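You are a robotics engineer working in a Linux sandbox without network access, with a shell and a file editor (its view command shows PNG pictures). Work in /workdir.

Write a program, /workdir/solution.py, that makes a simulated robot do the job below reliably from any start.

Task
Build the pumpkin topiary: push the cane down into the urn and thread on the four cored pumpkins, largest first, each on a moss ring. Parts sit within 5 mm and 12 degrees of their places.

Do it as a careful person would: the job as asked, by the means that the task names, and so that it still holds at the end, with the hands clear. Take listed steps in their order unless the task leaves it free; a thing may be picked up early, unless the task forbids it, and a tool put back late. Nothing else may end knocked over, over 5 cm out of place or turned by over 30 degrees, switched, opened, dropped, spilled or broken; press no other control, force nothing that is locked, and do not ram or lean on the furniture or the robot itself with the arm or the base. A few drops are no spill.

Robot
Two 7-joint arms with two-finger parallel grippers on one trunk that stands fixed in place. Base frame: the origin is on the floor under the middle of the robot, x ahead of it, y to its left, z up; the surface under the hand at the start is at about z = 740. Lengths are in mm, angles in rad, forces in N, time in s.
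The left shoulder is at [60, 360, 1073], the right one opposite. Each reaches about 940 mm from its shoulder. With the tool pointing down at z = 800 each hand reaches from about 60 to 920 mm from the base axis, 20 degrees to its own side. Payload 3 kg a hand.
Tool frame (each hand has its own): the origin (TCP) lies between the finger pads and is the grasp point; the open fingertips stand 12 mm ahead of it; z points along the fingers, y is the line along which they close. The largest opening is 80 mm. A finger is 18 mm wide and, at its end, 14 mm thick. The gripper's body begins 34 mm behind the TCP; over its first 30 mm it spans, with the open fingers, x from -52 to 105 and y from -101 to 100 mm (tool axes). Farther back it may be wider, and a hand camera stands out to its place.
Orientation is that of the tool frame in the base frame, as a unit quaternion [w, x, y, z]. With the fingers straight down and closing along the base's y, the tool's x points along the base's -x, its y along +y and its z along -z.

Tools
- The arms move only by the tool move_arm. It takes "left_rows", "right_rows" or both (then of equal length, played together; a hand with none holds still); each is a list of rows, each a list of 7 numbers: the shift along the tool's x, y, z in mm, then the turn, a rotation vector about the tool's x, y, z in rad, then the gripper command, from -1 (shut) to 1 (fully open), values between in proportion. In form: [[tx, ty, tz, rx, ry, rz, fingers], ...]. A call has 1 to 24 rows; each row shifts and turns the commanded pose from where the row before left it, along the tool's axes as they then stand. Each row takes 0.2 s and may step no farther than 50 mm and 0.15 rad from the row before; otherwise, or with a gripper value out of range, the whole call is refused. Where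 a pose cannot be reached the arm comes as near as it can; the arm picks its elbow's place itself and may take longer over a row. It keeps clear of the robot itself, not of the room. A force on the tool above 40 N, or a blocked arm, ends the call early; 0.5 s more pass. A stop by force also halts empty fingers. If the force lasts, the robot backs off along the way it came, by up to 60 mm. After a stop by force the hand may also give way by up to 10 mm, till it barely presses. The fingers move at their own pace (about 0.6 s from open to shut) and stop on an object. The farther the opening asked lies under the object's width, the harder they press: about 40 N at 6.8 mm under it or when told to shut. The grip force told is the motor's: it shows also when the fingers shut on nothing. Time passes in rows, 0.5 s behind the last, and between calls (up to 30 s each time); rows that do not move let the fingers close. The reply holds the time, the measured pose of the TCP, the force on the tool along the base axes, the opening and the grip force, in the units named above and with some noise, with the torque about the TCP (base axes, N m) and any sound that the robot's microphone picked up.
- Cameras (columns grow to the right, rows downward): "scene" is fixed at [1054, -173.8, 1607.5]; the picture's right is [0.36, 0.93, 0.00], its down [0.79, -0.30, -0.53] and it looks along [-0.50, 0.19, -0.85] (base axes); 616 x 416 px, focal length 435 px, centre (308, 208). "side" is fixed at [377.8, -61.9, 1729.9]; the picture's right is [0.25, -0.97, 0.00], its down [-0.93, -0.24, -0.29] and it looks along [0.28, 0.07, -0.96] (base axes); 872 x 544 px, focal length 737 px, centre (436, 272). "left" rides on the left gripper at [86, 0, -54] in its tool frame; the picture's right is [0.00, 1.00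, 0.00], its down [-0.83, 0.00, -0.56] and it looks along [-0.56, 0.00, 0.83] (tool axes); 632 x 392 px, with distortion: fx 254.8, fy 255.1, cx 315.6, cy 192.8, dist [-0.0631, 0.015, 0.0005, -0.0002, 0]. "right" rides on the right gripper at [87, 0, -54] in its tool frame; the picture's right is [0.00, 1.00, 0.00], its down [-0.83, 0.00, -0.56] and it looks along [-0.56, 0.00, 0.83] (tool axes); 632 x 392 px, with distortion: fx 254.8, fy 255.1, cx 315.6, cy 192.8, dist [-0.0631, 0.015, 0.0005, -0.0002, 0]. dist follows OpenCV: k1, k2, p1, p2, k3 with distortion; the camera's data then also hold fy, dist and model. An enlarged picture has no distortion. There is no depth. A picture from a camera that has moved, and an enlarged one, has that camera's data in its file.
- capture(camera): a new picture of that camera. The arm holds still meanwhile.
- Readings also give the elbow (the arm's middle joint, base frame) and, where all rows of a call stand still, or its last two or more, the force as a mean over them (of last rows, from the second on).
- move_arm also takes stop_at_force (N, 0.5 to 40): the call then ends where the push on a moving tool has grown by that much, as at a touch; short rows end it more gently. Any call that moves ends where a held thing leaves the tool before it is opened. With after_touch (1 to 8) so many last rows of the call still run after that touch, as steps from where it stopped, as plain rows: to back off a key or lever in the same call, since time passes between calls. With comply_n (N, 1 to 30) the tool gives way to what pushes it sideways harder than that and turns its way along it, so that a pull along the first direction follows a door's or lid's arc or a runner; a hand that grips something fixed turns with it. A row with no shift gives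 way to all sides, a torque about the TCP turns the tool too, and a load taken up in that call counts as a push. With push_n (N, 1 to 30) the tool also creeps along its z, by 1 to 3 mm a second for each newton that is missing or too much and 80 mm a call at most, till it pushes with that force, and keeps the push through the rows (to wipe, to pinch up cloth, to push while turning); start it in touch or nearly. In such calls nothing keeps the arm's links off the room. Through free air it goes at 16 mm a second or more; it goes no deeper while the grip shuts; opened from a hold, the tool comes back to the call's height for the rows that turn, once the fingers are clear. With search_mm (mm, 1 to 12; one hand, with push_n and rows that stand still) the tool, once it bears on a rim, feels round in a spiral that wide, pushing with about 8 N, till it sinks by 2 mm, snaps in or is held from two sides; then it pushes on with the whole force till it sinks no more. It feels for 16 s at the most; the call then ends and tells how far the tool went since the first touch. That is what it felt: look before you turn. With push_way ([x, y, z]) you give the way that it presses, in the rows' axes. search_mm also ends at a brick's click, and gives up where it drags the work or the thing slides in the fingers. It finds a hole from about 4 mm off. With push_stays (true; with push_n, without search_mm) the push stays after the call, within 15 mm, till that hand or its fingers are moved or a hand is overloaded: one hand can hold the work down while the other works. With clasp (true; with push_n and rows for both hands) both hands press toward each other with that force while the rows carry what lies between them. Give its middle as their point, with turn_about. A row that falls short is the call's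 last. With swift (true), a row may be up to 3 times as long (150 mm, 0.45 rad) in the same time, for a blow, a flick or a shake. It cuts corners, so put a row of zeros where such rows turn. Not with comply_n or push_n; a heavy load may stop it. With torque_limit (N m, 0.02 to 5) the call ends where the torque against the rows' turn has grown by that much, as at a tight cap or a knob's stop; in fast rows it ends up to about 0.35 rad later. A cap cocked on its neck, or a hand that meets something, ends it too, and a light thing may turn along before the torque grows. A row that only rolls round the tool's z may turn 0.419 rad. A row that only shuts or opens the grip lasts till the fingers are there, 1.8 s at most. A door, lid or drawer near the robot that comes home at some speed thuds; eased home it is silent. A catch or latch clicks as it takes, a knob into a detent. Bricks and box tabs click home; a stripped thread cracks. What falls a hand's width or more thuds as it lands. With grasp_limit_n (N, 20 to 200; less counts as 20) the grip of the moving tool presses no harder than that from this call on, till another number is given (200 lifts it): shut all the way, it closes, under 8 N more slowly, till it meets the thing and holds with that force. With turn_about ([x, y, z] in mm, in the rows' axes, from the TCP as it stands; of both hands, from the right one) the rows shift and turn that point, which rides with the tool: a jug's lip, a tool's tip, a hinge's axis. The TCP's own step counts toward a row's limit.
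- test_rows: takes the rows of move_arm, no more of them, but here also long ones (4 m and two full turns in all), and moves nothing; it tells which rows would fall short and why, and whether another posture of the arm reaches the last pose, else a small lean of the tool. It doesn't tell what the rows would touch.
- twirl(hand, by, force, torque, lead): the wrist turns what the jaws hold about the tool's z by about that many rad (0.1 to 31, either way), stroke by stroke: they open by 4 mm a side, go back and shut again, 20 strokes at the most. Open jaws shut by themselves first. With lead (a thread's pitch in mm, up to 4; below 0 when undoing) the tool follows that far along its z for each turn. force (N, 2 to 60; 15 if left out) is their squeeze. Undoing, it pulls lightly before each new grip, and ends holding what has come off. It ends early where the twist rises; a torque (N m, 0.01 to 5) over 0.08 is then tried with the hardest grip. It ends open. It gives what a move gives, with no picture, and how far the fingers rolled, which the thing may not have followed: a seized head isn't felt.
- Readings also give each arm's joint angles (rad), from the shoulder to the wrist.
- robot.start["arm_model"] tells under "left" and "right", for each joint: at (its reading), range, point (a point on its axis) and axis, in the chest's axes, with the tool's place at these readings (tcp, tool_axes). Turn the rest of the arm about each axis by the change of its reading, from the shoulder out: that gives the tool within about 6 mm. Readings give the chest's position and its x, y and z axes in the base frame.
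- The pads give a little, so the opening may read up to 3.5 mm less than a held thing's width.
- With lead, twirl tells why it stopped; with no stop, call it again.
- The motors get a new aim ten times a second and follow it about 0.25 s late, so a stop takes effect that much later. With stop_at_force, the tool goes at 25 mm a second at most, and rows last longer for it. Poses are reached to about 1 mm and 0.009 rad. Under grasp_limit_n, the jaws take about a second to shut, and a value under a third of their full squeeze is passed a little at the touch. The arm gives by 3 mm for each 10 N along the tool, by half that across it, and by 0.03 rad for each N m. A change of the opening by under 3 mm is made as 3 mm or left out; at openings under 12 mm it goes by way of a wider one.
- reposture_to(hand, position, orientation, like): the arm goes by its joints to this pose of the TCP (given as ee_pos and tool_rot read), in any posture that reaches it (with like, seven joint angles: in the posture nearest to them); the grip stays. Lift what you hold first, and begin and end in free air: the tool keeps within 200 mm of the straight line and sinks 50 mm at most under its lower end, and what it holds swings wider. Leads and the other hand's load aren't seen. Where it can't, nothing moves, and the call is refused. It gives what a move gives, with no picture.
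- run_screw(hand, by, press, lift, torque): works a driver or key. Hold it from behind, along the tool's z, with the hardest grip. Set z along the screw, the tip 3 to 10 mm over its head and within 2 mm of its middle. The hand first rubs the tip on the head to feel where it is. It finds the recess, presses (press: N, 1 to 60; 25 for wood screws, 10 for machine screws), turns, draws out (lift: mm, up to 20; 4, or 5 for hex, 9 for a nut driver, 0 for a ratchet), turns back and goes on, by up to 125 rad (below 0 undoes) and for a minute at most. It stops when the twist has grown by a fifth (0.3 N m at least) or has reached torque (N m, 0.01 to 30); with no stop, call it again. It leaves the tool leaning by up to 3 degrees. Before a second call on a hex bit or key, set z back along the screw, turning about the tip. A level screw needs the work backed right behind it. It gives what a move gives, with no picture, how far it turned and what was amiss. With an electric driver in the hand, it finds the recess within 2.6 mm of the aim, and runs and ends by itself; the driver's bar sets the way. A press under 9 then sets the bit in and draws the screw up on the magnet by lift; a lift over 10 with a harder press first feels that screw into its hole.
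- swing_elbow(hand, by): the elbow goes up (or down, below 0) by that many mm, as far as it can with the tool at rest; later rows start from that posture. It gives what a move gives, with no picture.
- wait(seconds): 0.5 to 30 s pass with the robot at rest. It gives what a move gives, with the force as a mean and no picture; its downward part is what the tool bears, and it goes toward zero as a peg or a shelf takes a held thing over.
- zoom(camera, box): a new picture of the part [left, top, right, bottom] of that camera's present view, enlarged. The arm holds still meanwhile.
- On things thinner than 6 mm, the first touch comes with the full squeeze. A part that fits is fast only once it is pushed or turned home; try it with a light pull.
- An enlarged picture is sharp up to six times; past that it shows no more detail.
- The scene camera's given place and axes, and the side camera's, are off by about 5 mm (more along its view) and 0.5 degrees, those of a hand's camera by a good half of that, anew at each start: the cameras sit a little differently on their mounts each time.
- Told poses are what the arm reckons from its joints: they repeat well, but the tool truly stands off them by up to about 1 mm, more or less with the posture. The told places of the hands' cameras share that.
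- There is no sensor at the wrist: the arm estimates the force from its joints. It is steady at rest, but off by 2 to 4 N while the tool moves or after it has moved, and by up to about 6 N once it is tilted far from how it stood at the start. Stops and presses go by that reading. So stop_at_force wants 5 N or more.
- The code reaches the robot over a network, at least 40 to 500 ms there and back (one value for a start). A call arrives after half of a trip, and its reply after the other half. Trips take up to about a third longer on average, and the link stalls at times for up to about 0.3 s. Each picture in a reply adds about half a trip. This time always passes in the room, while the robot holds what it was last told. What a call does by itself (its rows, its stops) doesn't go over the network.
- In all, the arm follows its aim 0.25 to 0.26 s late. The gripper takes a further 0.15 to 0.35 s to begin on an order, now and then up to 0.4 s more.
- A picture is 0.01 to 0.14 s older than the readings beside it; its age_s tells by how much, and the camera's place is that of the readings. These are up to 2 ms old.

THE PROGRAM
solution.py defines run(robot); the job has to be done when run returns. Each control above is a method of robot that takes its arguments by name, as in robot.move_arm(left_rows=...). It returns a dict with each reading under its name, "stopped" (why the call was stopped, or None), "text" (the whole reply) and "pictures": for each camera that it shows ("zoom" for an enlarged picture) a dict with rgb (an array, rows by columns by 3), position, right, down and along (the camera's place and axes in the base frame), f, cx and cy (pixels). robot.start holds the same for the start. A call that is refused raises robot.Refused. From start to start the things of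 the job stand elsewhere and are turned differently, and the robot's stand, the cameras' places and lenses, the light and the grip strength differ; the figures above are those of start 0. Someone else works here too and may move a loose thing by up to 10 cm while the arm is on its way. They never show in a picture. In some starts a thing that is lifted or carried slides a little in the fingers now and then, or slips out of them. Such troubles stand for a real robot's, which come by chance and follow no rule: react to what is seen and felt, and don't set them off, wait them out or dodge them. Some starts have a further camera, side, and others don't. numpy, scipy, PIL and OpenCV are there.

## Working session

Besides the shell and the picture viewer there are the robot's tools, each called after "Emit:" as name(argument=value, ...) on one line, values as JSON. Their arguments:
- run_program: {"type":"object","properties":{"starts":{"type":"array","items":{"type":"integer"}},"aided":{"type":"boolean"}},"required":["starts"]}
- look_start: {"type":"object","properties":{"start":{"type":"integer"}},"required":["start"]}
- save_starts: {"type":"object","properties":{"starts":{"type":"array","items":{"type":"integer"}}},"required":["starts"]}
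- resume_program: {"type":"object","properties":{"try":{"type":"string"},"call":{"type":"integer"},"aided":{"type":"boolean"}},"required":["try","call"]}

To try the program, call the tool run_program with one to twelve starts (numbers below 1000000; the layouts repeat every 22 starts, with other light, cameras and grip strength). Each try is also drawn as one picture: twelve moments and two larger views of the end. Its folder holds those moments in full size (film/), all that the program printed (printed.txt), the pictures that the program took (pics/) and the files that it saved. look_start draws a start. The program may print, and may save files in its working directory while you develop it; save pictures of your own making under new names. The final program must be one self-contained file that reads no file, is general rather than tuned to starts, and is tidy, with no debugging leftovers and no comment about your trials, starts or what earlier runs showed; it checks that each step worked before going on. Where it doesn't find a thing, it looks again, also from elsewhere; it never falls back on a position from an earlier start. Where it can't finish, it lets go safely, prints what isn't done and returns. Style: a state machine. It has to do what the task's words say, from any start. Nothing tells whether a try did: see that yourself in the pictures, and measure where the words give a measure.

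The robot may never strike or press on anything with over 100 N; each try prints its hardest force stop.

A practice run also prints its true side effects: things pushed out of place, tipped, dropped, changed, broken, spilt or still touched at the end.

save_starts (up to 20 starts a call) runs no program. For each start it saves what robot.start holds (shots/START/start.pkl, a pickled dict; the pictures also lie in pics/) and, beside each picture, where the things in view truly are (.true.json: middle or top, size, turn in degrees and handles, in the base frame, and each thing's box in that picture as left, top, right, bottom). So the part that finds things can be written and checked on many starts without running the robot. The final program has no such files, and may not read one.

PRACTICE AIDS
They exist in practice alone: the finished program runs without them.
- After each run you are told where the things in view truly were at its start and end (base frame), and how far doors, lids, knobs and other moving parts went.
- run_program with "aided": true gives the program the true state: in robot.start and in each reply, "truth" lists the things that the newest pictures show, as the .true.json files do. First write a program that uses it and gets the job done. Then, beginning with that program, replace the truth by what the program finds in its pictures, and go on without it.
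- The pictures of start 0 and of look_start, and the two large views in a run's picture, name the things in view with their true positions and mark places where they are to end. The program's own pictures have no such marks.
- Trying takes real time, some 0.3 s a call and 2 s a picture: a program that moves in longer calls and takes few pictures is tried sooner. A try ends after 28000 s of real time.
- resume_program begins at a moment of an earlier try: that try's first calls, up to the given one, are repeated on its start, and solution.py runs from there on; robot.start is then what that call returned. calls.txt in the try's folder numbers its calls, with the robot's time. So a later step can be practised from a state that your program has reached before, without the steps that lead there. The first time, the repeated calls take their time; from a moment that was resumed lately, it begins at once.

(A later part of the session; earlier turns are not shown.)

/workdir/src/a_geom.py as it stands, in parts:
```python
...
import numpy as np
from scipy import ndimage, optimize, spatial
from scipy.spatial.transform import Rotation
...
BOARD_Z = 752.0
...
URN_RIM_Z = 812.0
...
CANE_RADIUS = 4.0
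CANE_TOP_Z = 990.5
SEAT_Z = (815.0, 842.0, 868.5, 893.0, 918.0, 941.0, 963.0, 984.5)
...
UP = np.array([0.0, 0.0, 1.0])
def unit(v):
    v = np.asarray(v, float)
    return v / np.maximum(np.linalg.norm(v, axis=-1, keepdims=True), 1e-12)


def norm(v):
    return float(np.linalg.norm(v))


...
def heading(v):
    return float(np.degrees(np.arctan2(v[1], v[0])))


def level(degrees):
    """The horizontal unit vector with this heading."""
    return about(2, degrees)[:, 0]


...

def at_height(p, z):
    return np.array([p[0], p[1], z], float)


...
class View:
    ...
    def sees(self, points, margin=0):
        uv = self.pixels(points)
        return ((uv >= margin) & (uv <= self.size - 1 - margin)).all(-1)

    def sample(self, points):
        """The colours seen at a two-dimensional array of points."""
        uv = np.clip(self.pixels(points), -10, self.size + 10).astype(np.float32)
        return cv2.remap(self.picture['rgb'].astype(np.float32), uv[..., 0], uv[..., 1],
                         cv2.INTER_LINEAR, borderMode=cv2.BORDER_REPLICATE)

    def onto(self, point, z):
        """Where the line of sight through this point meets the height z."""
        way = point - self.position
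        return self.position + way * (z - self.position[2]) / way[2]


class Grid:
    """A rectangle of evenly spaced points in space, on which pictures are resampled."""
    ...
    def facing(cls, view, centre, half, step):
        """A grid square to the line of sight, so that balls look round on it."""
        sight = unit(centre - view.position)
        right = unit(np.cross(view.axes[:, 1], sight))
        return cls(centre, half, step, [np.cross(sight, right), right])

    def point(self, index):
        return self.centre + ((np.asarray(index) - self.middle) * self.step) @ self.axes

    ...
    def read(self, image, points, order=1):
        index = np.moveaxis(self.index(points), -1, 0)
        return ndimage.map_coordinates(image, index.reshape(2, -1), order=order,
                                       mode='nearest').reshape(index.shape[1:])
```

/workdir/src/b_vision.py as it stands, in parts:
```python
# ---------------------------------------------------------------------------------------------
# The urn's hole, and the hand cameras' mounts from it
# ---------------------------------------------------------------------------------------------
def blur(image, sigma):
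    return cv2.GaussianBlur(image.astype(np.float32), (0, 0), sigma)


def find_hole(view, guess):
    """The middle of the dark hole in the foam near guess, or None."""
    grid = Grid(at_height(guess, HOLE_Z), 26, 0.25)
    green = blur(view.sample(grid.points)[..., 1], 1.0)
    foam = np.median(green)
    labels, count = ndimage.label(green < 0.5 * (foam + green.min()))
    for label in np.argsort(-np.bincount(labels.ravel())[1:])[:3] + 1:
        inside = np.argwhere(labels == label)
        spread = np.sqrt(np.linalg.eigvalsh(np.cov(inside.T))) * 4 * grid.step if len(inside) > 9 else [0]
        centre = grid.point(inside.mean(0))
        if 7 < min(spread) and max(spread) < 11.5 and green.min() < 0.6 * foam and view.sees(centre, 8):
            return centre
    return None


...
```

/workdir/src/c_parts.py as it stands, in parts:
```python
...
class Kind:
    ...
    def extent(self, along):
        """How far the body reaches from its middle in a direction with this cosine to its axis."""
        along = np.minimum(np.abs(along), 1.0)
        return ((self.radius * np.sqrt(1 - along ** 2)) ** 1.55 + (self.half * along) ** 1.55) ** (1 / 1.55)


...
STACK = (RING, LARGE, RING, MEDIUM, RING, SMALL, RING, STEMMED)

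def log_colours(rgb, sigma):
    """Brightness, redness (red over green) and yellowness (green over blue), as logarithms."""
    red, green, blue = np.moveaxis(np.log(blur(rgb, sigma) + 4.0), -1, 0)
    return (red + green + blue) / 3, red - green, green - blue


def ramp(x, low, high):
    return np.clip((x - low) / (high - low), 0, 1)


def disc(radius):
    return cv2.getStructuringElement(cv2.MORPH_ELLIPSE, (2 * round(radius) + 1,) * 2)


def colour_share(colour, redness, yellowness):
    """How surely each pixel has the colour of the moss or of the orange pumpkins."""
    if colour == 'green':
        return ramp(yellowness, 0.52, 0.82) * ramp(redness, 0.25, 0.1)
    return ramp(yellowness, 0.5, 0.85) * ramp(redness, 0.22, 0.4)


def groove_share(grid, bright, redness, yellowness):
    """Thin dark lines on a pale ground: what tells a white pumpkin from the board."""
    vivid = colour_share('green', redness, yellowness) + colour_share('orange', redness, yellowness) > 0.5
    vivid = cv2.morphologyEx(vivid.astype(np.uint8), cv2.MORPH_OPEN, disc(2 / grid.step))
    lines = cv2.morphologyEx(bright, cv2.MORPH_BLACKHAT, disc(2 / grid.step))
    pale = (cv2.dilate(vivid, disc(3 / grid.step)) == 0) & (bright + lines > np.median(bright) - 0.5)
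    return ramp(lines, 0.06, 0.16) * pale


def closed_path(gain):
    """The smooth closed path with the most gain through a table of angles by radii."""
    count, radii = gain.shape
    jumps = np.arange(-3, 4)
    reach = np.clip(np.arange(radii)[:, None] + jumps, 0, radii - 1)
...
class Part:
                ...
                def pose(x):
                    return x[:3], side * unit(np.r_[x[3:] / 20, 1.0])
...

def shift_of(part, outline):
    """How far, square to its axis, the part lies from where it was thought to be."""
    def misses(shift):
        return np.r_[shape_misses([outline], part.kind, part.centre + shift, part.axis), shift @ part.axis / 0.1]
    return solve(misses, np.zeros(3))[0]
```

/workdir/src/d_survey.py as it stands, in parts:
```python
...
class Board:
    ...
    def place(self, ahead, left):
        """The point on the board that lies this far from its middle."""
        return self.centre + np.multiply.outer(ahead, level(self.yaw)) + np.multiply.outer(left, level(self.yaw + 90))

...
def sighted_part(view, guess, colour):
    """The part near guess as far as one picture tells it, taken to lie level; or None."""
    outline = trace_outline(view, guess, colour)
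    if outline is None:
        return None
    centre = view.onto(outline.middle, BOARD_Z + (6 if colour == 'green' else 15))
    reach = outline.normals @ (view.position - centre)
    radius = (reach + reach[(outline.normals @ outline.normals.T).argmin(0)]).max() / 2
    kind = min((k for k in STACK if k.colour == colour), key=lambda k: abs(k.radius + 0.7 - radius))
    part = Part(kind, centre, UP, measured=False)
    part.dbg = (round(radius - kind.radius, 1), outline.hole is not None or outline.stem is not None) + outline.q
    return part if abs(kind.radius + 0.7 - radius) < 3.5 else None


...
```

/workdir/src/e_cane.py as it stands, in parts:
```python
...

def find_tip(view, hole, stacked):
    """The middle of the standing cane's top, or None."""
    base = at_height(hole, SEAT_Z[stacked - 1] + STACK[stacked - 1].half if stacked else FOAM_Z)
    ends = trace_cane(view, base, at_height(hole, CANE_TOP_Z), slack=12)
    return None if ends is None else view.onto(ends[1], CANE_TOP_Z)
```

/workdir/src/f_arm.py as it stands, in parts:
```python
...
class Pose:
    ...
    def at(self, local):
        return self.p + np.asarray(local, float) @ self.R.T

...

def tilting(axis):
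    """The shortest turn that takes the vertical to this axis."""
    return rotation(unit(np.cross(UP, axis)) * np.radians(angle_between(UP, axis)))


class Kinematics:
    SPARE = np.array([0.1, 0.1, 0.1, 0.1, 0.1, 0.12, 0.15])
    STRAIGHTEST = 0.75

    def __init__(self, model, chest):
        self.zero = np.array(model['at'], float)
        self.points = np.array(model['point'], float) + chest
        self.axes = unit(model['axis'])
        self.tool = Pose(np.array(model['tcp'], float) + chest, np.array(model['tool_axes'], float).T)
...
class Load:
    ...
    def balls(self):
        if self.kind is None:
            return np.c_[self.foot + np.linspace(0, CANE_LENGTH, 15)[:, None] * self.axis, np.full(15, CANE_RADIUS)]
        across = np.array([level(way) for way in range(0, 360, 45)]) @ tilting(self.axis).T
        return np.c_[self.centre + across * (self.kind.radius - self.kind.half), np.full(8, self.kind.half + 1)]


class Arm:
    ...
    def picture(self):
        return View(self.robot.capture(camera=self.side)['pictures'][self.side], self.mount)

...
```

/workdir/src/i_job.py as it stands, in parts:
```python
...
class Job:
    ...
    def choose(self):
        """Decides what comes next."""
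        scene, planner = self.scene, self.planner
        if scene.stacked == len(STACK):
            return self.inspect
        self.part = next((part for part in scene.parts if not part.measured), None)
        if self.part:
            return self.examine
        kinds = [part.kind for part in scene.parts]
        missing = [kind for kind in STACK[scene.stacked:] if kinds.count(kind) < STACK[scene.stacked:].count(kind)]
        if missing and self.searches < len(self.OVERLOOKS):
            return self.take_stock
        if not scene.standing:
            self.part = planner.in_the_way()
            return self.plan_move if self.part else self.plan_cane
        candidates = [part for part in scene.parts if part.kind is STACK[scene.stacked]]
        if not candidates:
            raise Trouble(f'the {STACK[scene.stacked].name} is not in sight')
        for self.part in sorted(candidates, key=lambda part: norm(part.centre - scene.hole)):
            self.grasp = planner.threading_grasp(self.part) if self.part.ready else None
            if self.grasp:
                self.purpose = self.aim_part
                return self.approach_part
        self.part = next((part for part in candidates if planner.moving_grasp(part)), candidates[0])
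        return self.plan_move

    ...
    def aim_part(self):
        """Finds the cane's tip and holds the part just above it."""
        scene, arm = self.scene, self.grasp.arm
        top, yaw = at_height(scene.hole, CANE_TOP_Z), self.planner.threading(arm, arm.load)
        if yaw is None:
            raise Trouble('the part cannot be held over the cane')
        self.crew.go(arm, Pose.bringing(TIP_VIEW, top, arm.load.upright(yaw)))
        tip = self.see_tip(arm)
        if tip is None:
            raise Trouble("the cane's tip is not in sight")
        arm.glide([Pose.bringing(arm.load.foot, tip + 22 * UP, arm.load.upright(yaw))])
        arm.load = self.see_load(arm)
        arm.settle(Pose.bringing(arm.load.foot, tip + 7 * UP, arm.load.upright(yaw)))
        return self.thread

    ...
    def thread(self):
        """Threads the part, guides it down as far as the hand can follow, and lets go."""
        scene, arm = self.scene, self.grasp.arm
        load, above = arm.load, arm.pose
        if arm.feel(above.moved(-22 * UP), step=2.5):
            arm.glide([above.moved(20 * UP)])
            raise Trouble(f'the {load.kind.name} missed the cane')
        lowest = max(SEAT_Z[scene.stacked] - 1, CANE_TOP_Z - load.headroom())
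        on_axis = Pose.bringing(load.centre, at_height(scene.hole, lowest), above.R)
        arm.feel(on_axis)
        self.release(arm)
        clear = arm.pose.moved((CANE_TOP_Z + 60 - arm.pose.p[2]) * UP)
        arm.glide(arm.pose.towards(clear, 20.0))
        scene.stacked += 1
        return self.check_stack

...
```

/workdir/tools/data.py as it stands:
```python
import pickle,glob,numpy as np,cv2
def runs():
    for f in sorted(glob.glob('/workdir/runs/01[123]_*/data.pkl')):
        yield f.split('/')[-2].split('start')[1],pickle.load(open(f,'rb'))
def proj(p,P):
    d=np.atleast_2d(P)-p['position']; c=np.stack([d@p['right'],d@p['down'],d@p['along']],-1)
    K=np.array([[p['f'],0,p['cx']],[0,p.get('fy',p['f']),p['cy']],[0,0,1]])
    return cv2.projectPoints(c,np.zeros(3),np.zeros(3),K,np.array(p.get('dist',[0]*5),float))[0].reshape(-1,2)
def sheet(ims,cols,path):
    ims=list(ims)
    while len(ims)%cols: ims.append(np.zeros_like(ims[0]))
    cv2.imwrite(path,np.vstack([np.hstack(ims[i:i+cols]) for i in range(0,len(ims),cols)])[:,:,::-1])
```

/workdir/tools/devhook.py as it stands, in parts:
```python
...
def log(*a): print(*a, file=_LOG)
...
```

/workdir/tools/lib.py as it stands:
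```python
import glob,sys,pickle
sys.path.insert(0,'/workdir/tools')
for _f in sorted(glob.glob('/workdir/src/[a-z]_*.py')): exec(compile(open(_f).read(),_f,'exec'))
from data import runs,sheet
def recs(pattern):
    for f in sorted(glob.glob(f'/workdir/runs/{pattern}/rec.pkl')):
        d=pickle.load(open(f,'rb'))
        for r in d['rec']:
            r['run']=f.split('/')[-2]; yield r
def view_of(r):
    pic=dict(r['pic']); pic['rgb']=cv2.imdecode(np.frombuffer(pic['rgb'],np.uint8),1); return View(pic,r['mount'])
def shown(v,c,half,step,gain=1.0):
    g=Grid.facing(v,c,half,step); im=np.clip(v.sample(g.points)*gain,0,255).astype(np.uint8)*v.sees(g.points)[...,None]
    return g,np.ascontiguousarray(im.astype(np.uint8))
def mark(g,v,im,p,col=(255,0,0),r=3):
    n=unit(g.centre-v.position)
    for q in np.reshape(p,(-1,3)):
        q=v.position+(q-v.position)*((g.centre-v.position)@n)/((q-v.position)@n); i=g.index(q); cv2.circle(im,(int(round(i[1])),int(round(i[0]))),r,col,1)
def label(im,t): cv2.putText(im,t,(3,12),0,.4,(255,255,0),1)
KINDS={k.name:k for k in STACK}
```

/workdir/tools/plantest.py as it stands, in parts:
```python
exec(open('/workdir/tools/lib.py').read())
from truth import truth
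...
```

View /workdir/view/t.png

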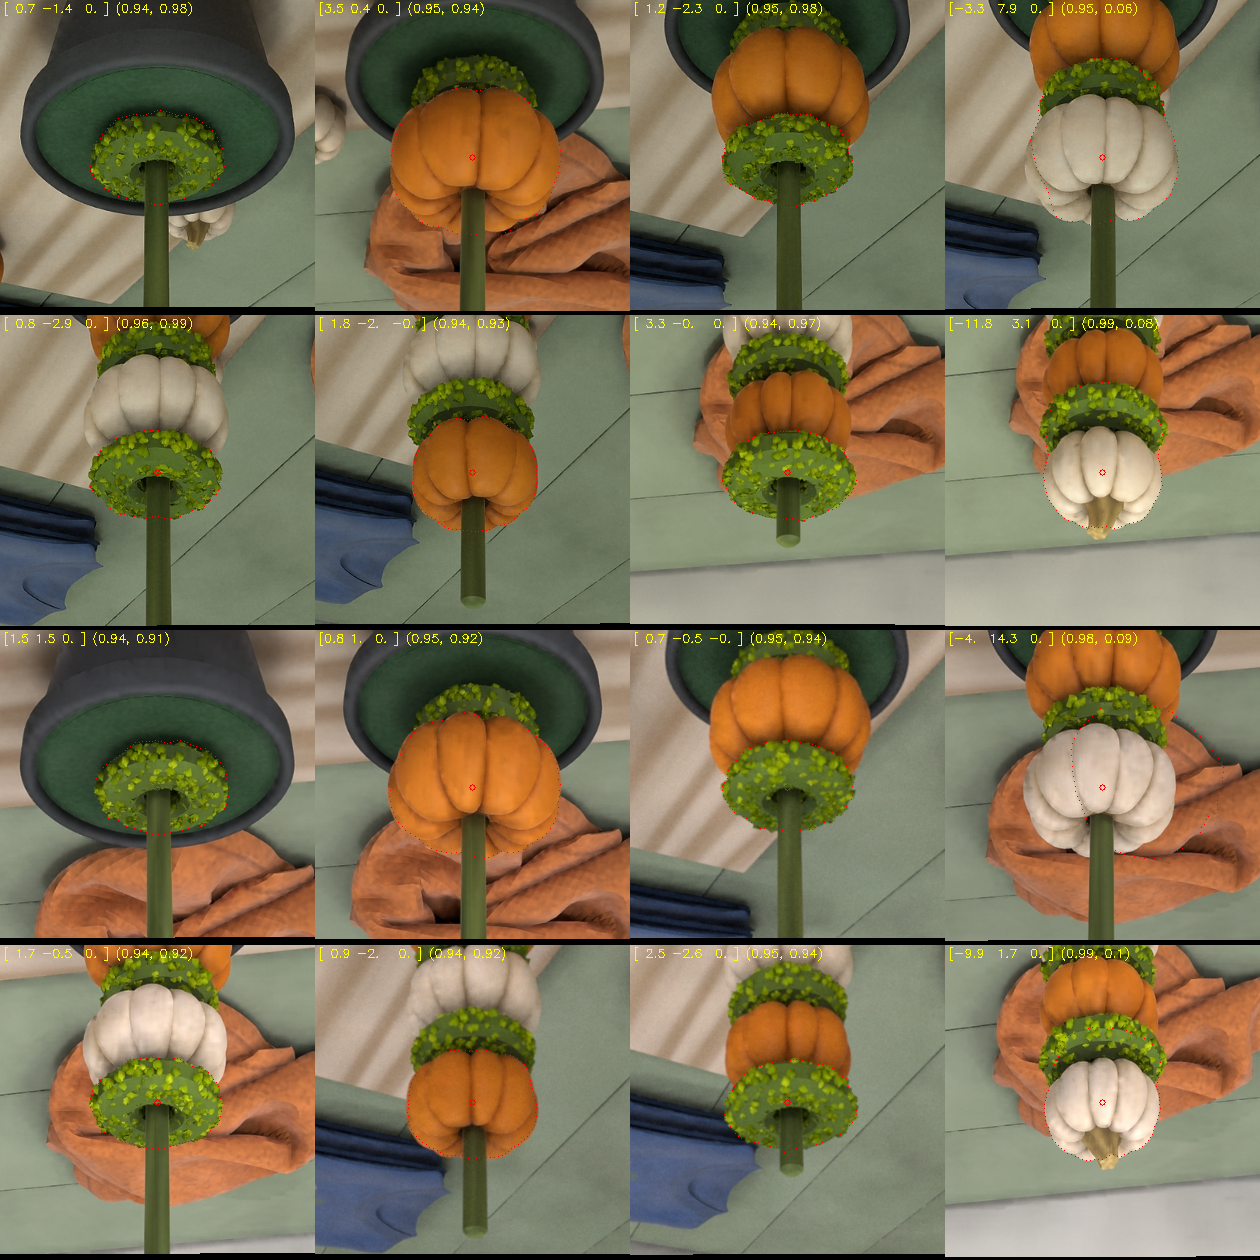

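View /workdir/view/u.png

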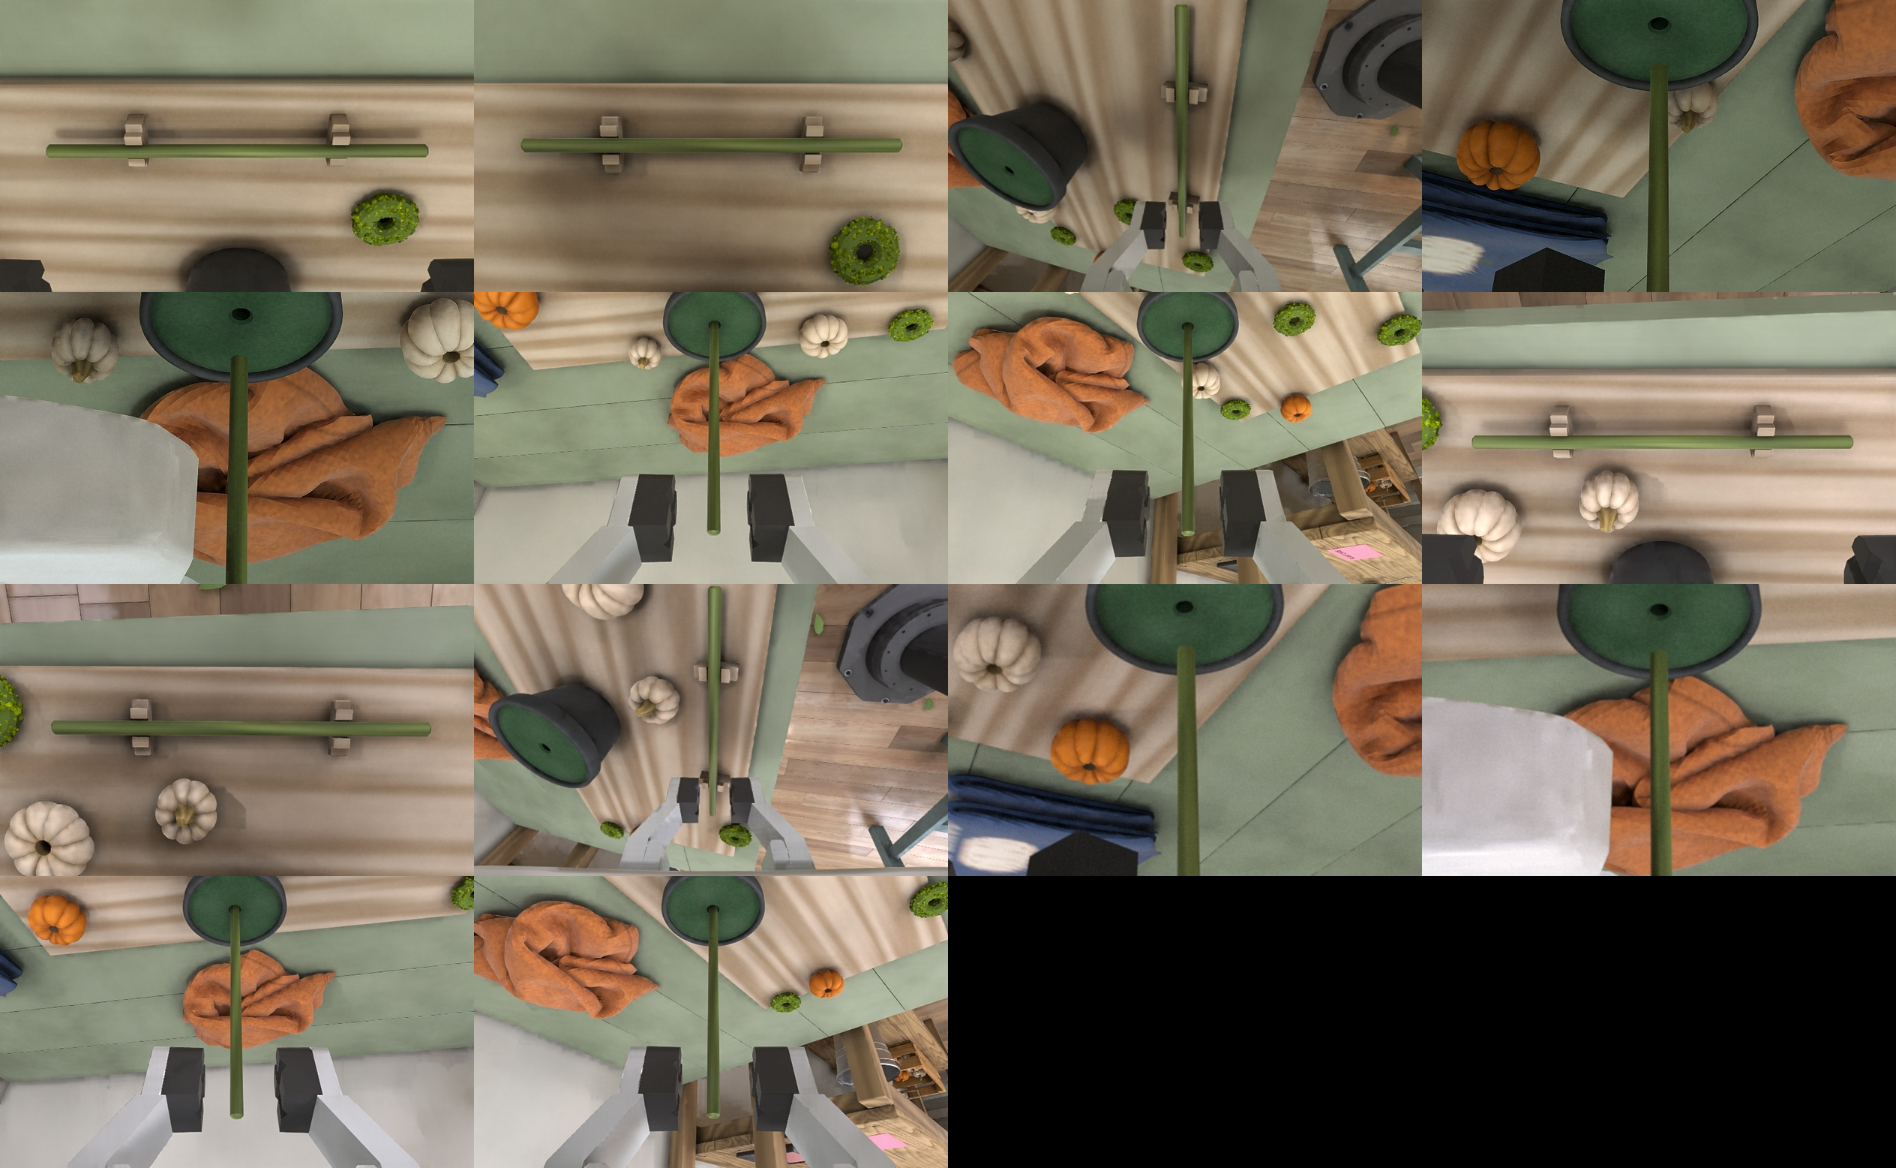

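```bash
cd /workdir; python3 - <<'E'
p='src/a_geom.py'; s=open(p).read()
s=s.replace('''    def onto(self, point, z):
        """Where the line of sight through this point meets the height z."""
        way = point - self.position
        return self.position + way * (z - self.position[2]) / way[2]
''','''    def onto(self, points, origin, normal=UP):
        """Where the lines of sight through these points meet the plane through origin."""
        ways = points - self.position
        return self.position + ways * ((origin - self.position) @ normal / (ways @ normal))[..., None]
''')
open(p,'w').write(s)
p='src/d_survey.py'; s=open(p).read()
s=s.replace("view.onto(outline.middle, BOARD_Z + (6 if colour == 'green' else 15))","view.onto(outline.middle, at_height(guess, BOARD_Z + (6 if colour == 'green' else 15)))")
open(p,'w').write(s)

p='src/b_vision.py'; s=open(p).read()
s=s.replace('''def find_hole(''','''def log_colours(rgb, sigma):
    """Brightness, redness (red over green) and yellowness (green over blue), as logarithms."""
    red, green, blue = np.moveaxis(np.log(blur(rgb, sigma) + 4.0), -1, 0)
    return (red + green + blue) / 3, red - green, green - blue


def circle(centre, radius, axis=UP, angles=np.linspace(0, 360, 73)):
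    return centre + radius * np.array([level(angle) for angle in angles]) @ tilting(axis).T


def match_edges(view, centre, lines, reach, softness, weak):
    """Slides these lines across the picture, by up to reach, until they lie along its edges.

    Returns a point on the line of sight to where centre is then, and how well they fit (up to 1).
    Edges are blurred by softness, and count half where the colours change by weak in a millimetre.
    """
    size = max(np.linalg.norm(line - centre, axis=1).max() for line in lines)
    grid = Grid.facing(view, centre, size + reach + 3 * softness, softness / 2)
    seen = cv2.erode(view.sees(grid.points).astype(np.uint8), np.ones((9, 9)))
    slopes = [np.gradient(image, grid.step) for image in log_colours(view.sample(grid.points), 2.0)]
    field = sum((down + 1j * across) ** 2 for down, across in slopes)
    field *= seen / (np.abs(field) + weak ** 2)
    template, length = np.zeros(grid.shape, complex), 0.0
    for line in lines:
        index = grid.index(view.onto(line, centre, np.cross(*grid.axes)))
        steps = np.diff(index, axis=0) @ [1, 1j]
        np.add.at(template, tuple(np.round((index[1:] + index[:-1]) / 2).astype(int).T), -steps ** 2 / np.abs(steps))
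        length += np.abs(steps).sum()
    fit = blur(signal.correlate(field, template / length, 'same', 'fft').real, 1.0)
    fit[np.linalg.norm(grid.points - centre, axis=-1) > reach] = 0
    return grid.point(np.unravel_index(fit.argmax(), grid.shape)), fit.max()


def find_hole(''')
s=s.replace("# The urn's hole, and the hand cameras' mounts from it","# Colours and edges; the urn's hole, and the hand cameras' mounts from it")
open(p,'w').write(s)
p='src/c_parts.py'; s=open(p).read()
a=s.index("def log_colours("); b=s.index("def ramp(")
s=s[:a]+s[b:]
a=s.index("def shift_of(")
s=s[:a]+'''def silhouette(view, part):
    """The line round the part as this camera sees it."""
    angles = np.linspace(0, 2 * np.pi, 181)
    axes = Grid.facing(view, part.centre, 1, 1).axes
    out, round_ = (np.c_[np.cos(a), np.sin(a)] @ axes for a in (angles, angles + np.pi / 2))
    reach = ndimage.gaussian_filter1d(part.kind.extent(out @ part.axis), 3, mode='wrap')
    reach /= np.sqrt(1 - (reach / norm(part.centre - view.position)) ** 2)
    return part.centre + reach[:, None] * out + np.gradient(reach, angles)[:, None] * round_


def has_colour(view, points, colour):
    """Whether most of these points have the colour in the picture."""
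    _, redness, yellowness = log_colours(view.sample(points[None]), 0.1)
    if colour == 'white':
        return ((np.abs(redness - 0.1) < 0.2) & (yellowness < 0.42)).mean() > 0.6
    return colour_share(colour, redness, yellowness).mean() > 0.6


def spot_part(view, part, reach):
    """A point on the line of sight to the middle of this part, if it is within reach of its place."""
    line = silhouette(view, part)
    middle, fit = match_edges(view, part.centre, [line], reach, 1.0, 0.04)
    spot_part.fit = fit
    inside = np.vstack([middle + share * (line - part.centre) for share in (0.55, 0.8)])
    return middle if fit > 0.2 and has_colour(view, inside[view.sees(inside)], part.kind.colour) else None
'''
open(p,'w').write(s)
p='src/e_cane.py'; s=open(p).read()
a=s.index("def find_tip(")
s=s[:a]+'''def find_tip(view, guess):
    """The middle of the standing cane's chamfered top near guess, or None."""
    away = heading(guess - view.position)
    rim = circle(guess - UP, CANE_RADIUS, angles=np.linspace(away - 90, away + 90, 37))
    sides = [np.linspace(end, end - 12 * UP, 25) for end in rim[[0, -1]]]
    middle, fit = match_edges(view, guess, [circle(guess, CANE_RADIUS - 1), rim, rim, *sides], 22, 0.3, 0.06)
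    find_tip.fit = fit
    return view.onto(middle, guess) if fit > 0.3 else None
'''
open(p,'w').write(s)
p='src/f_arm.py'; s=open(p).read()
a=s.index("def tilting("); b=s.index("class Kinematics")
t=s[a:b]; s=s[:a]+s[b:]
s=s.replace("""        across = np.array([level(way) for way in range(0, 360, 45)]) @ tilting(self.axis).T
        return np.c_[self.centre + across * (self.kind.radius - self.kind.half), np.full(8, self.kind.half + 1)]""","""        core = circle(self.centre, self.kind.radius - self.kind.half, self.axis, range(0, 360, 45))
        return np.c_[core, np.full(8, self.kind.half + 1)]""")
open(p,'w').write(s)
p='src/a_geom.py'; s=open(p).read()
s=s.replace("def at_height(",t+"def at_height(").replace("import ndimage, optimize, spatial","import ndimage, optimize, signal, spatial")
open(p,'w').write(s)
E
cat > /tmp/d.py <<'E'
exec(open('/workdir/tools/lib.py').read())
np.set_printoptions(precision=1,suppress=True)
A,B,C=[],[],[]
for r in recs(sys.argv[1]):
    v=None
    if 'see_tip' in r['caller']:
        v=view_of(r); c=at_height(r['hole'],CANE_TOP_Z); g,im=shown(v,c,18,.2); t=find_tip(v,c); label(im,f'{find_tip.fit:.2f}')
        if t is not None: mark(g,v,im,circle(t,3),r=0)
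        A.append(im)
    if 'see_load' in r['caller']:
        l=r['loads'][r['side']=='right']; pose=Pose(*r['pose']); p=Part(KINDS[l[0]],pose.at(l[1]),pose.R@l[2]); v=view_of(r)
    if r['state']=='check_stack':
        i=r['stacked']-1; p=Part(STACK[i],at_height(r['hole'],SEAT_Z[i]),UP); v=view_of(r)
    if r['state']=='approach_part':
        p=Part(KINDS[r['part'][0]],*r['part'][1:]); v=view_of(r)
    if v is not None and 'see_tip' not in r['caller']:
        g,im=shown(v,p.centre,40,.4); m=spot_part(v,p,12)
        if m is not None: mark(g,v,im,silhouette(v,p)+m-p.centre,r=0)
        label(im,f'{spot_part.fit:.2f} {None if m is None else (g.index(m)-g.middle)*g.step}'); B.append(im)
sheet(A,8,'view/u.png'); sheet(B,9,'view/t.png')
E
python3 /tmp/d.py '015*'
```

```text
(no output)
```

View /workdir/view/t.png

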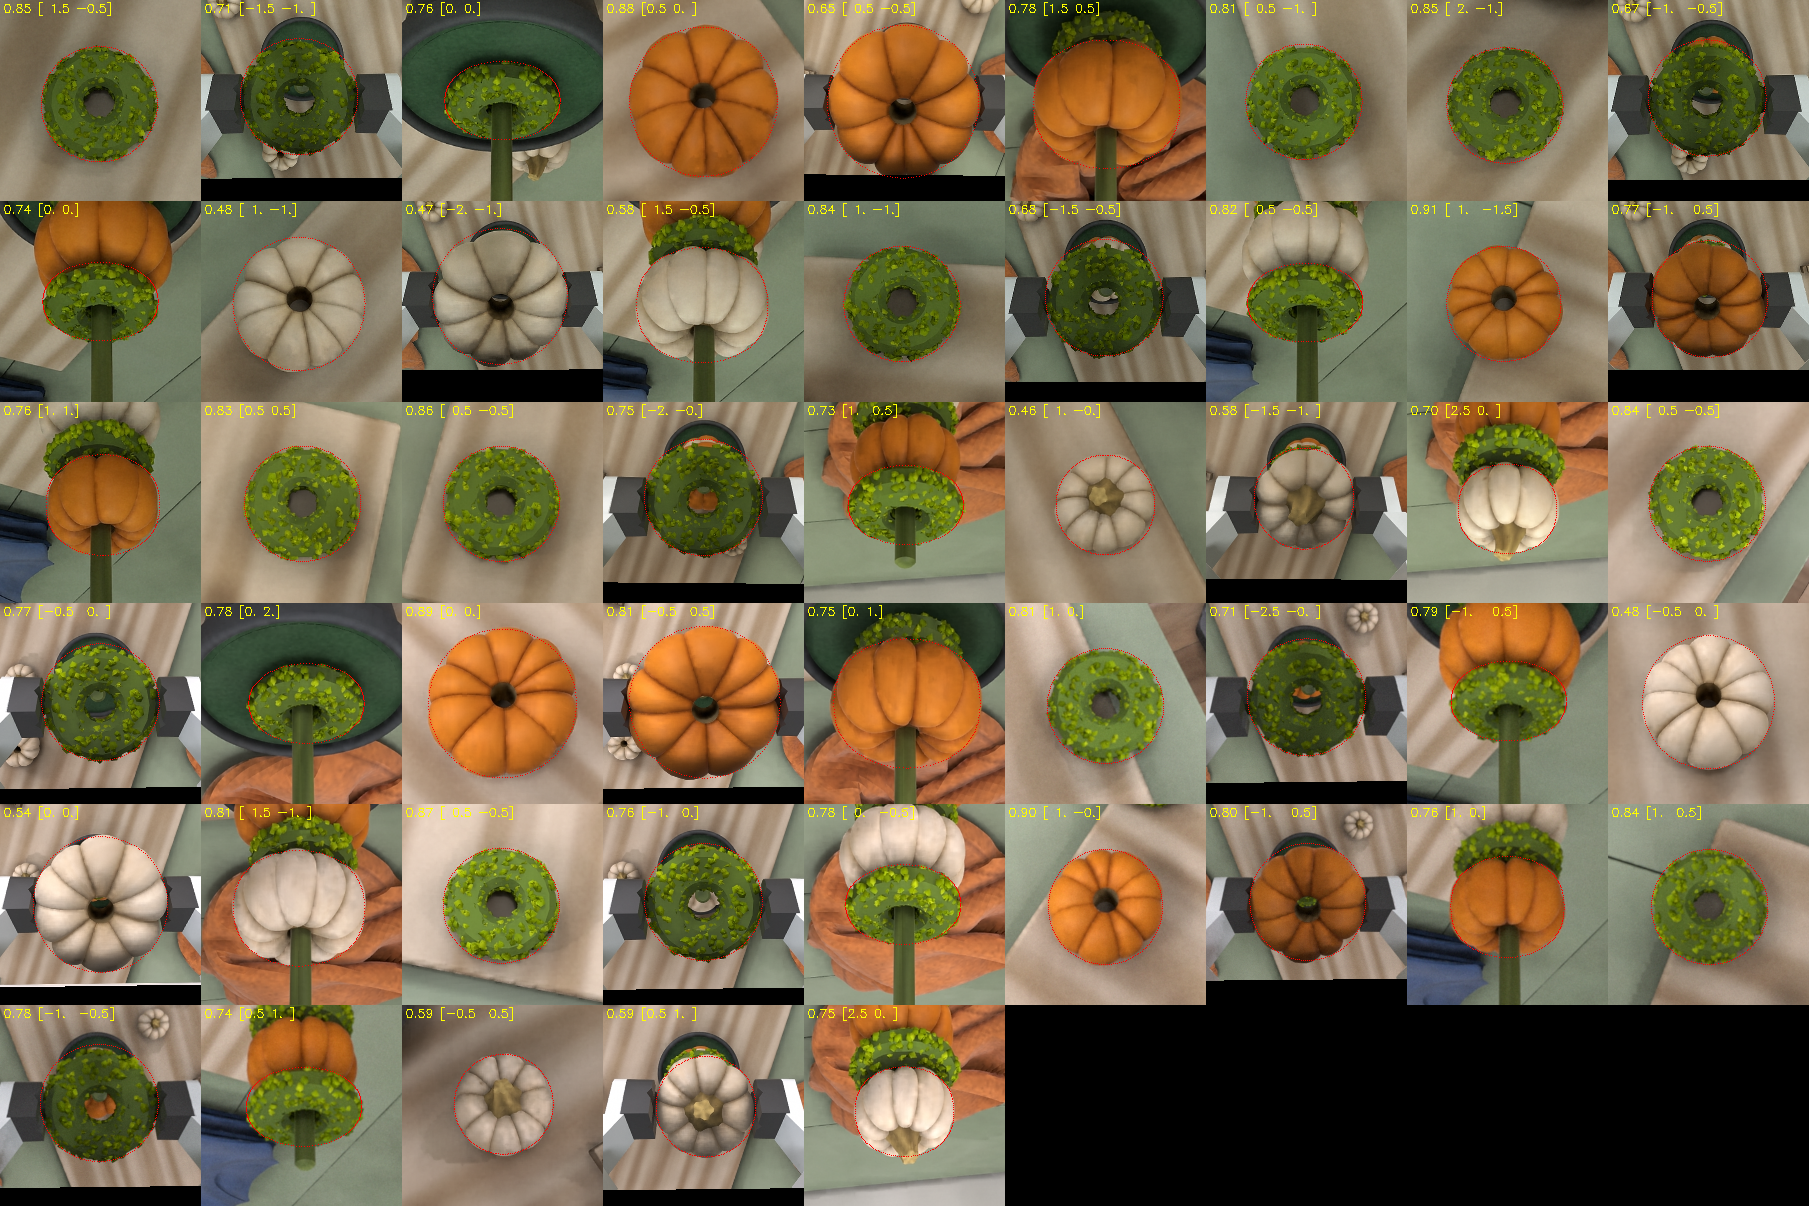

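View /workdir/view/u.png

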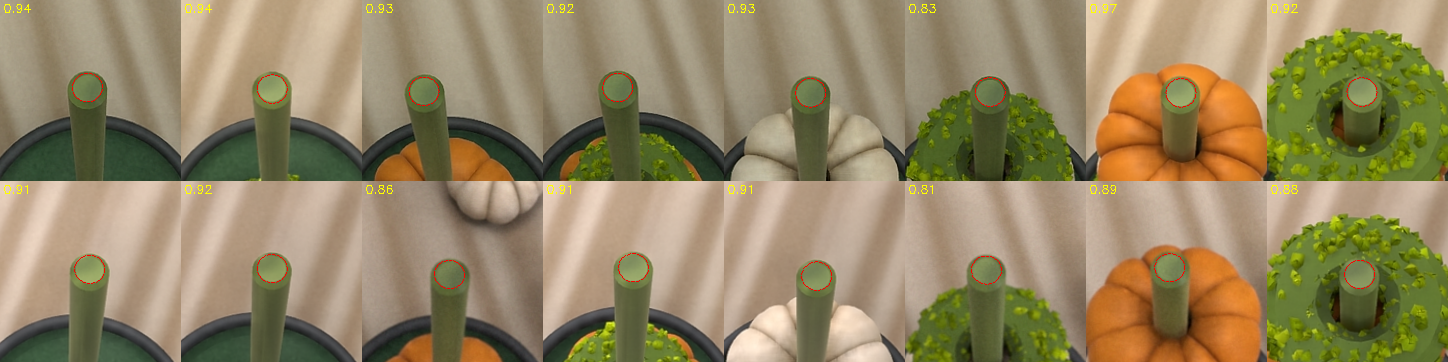

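```bash
cd /workdir; sed -i 's/^SEAT_Z = .*/SEAT_Z = (815.0, 842.0, 869.0, 894.0, 919.0, 942.0, 965.0, 986.0)/' src/a_geom.py; cat > /tmp/d.py <<'E'
exec(open('/workdir/tools/lib.py').read())
np.set_printoptions(precision=2,suppress=True,linewidth=200)
R=list(recs('015*'))
# best radius offsets of silhouette and bore
for r in R:
    if 'see_load' in r['caller'] or r['state']=='approach_part':
        if r['state']=='approach_part': p=Part(KINDS[r['part'][0]],*r['part'][1:])
        else: l=r['loads'][r['side']=='right']; pose=Pose(*r['pose']); p=Part(KINDS[l[0]],pose.at(l[1]),pose.R@l[2])
        if r['run']!='015_start19': continue
        v=view_of(r); line=silhouette(v,p); out=[]
        for d in(0,.5,1,1.5,2):
            m,f=match_edges(v,p.centre,[line-unit(line-p.centre)*d],10,1.0,.04); out.append(f)
        o2=[]
        mouth=p.centre+p.axis*p.kind.top
        for b in(4.4,4.7,5,5.3,5.6,5.9,6.2,6.5):
            m,f=match_edges(v,mouth,[circle(mouth,b,p.axis)],6,.3,.06); o2.append(f)
        print(r['state'][:4],p.kind.name[:3],np.array(out),np.array(o2))
# absent parts
for r in R:
    if r['state']=='check_stack' and r['stacked']<8:
        i=r['stacked']; p=Part(STACK[i],at_height(r['hole'],SEAT_Z[i]),UP); v=view_of(r); m=spot_part(v,p,8); print(i,m is not None,round(spot_part.fit,2),end=' | ')
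print()
for r in R:
    if r['state'] in('check_cane',) or r['state']=='check_stack' and r['stacked']<3:
        v=view_of(r); c=at_height(r['hole'],URN_RIM_Z); o=[]
        for rad in(41,42,43,44,45,46,47,48):
            m,f=match_edges(v,c,[circle(c,rad,angles=np.linspace(0,360,361))],8,.6,.06); o.append(f)
        print(np.array(o),v.onto(match_edges(v,c,[circle(c,43,angles=np.linspace(0,360,361))],8,.6,.06)[0],c)-c)
E
python3 /tmp/d.py
```

```text
appr mos [0.84 0.82 0.74 0.62 0.59] [0.62 0.66 0.71 0.77 0.76 0.69 0.7  0.64]
aim_ mos [0.77 0.73 0.64 0.6  0.53] [0.54 0.51 0.55 0.72 0.81 0.7  0.78 0.68]
appr lar [0.89 0.89 0.86 0.8  0.68] [0.87 0.95 0.93 0.79 0.58 0.35 0.2  0.13]
aim_ lar [0.81 0.82 0.8  0.73 0.67] [0.93 0.93 0.93 0.81 0.61 0.33 0.18 0.15]
appr mos [0.81 0.8  0.75 0.63 0.54] [0.73 0.66 0.71 0.81 0.82 0.78 0.65 0.59]
aim_ mos [0.71 0.68 0.64 0.54 0.48] [0.57 0.55 0.56 0.54 0.57 0.69 0.63 0.69]
appr med [0.48 0.49 0.47 0.4  0.29] [0.91 0.95 0.91 0.75 0.46 0.25 0.17 0.1 ]
aim_ med [0.54 0.59 0.58 0.55 0.49] [0.9  0.91 0.87 0.72 0.49 0.27 0.21 0.19]
appr mos [0.87 0.84 0.78 0.69 0.64] [0.69 0.7  0.75 0.78 0.74 0.67 0.67 0.57]
aim_ mos [0.76 0.71 0.62 0.58 0.55] [0.59 0.69 0.71 0.71 0.68 0.65 0.65 0.74]
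appr sma [0.9  0.91 0.9  0.86 0.79] [0.93 0.96 0.94 0.86 0.58 0.42 0.27 0.22]
aim_ sma [0.8  0.84 0.85 0.83 0.79] [0.84 0.89 0.93 0.81 0.52 0.34 0.24 0.2 ]
appr mos [0.84 0.82 0.75 0.62 0.53] [0.54 0.67 0.77 0.82 0.82 0.77 0.79 0.71]
aim_ mos [0.78 0.81 0.77 0.67 0.62] [0.52 0.49 0.5  0.58 0.69 0.7  0.69 0.65]
appr ste [0.59 0.6  0.54 0.43 0.33] [0.43 0.41 0.36 0.42 0.43 0.41 0.45 0.53]
aim_ ste [0.59 0.57 0.52 0.53 0.51] [0.44 0.43 0.45 0.47 0.4  0.42 0.44 0.5 ]
1 False 0.01 | 2 False 0.15 | 3 False 0.11 | 4 False 0.01 | 5 False 0.07 | 6 False 0.01 | 7 False 0.18 | 1 False 0.05 | 2 False 0.19 | 3 False 0.09 | 4 False 0.0 | 5 False 0.07 | 6 False 0.0 | 7 False 0.04 | 
[0.54 0.65 0.67 0.65 0.62 0.6  0.57 0.57] [-0.66  1.01  0.  ]
[0.62 0.7  0.74 0.69 0.69 0.66 0.65 0.58] [-0.47  0.38  0.  ]
[0.81 0.87 0.88 0.86 0.82 0.75 0.78 0.77] [-0.91  1.86  0.  ]
[0.53 0.59 0.61 0.61 0.57 0.49 0.42 0.38] [-0.83  0.73  0.  ]
[0.56 0.65 0.67 0.64 0.63 0.61 0.59 0.6 ] [-1.18  0.21  0.  ]
[0.55 0.66 0.69 0.66 0.66 0.66 0.62 0.6 ] [-0.97 -0.23  0.  ]
[0.81 0.87 0.86 0.84 0.8  0.71 0.69 0.71] [-1.93  0.66  0.  ]
[0.49 0.56 0.56 0.57 0.57 0.51 0.4  0.36] [-1.36  0.23  0.  ]
```

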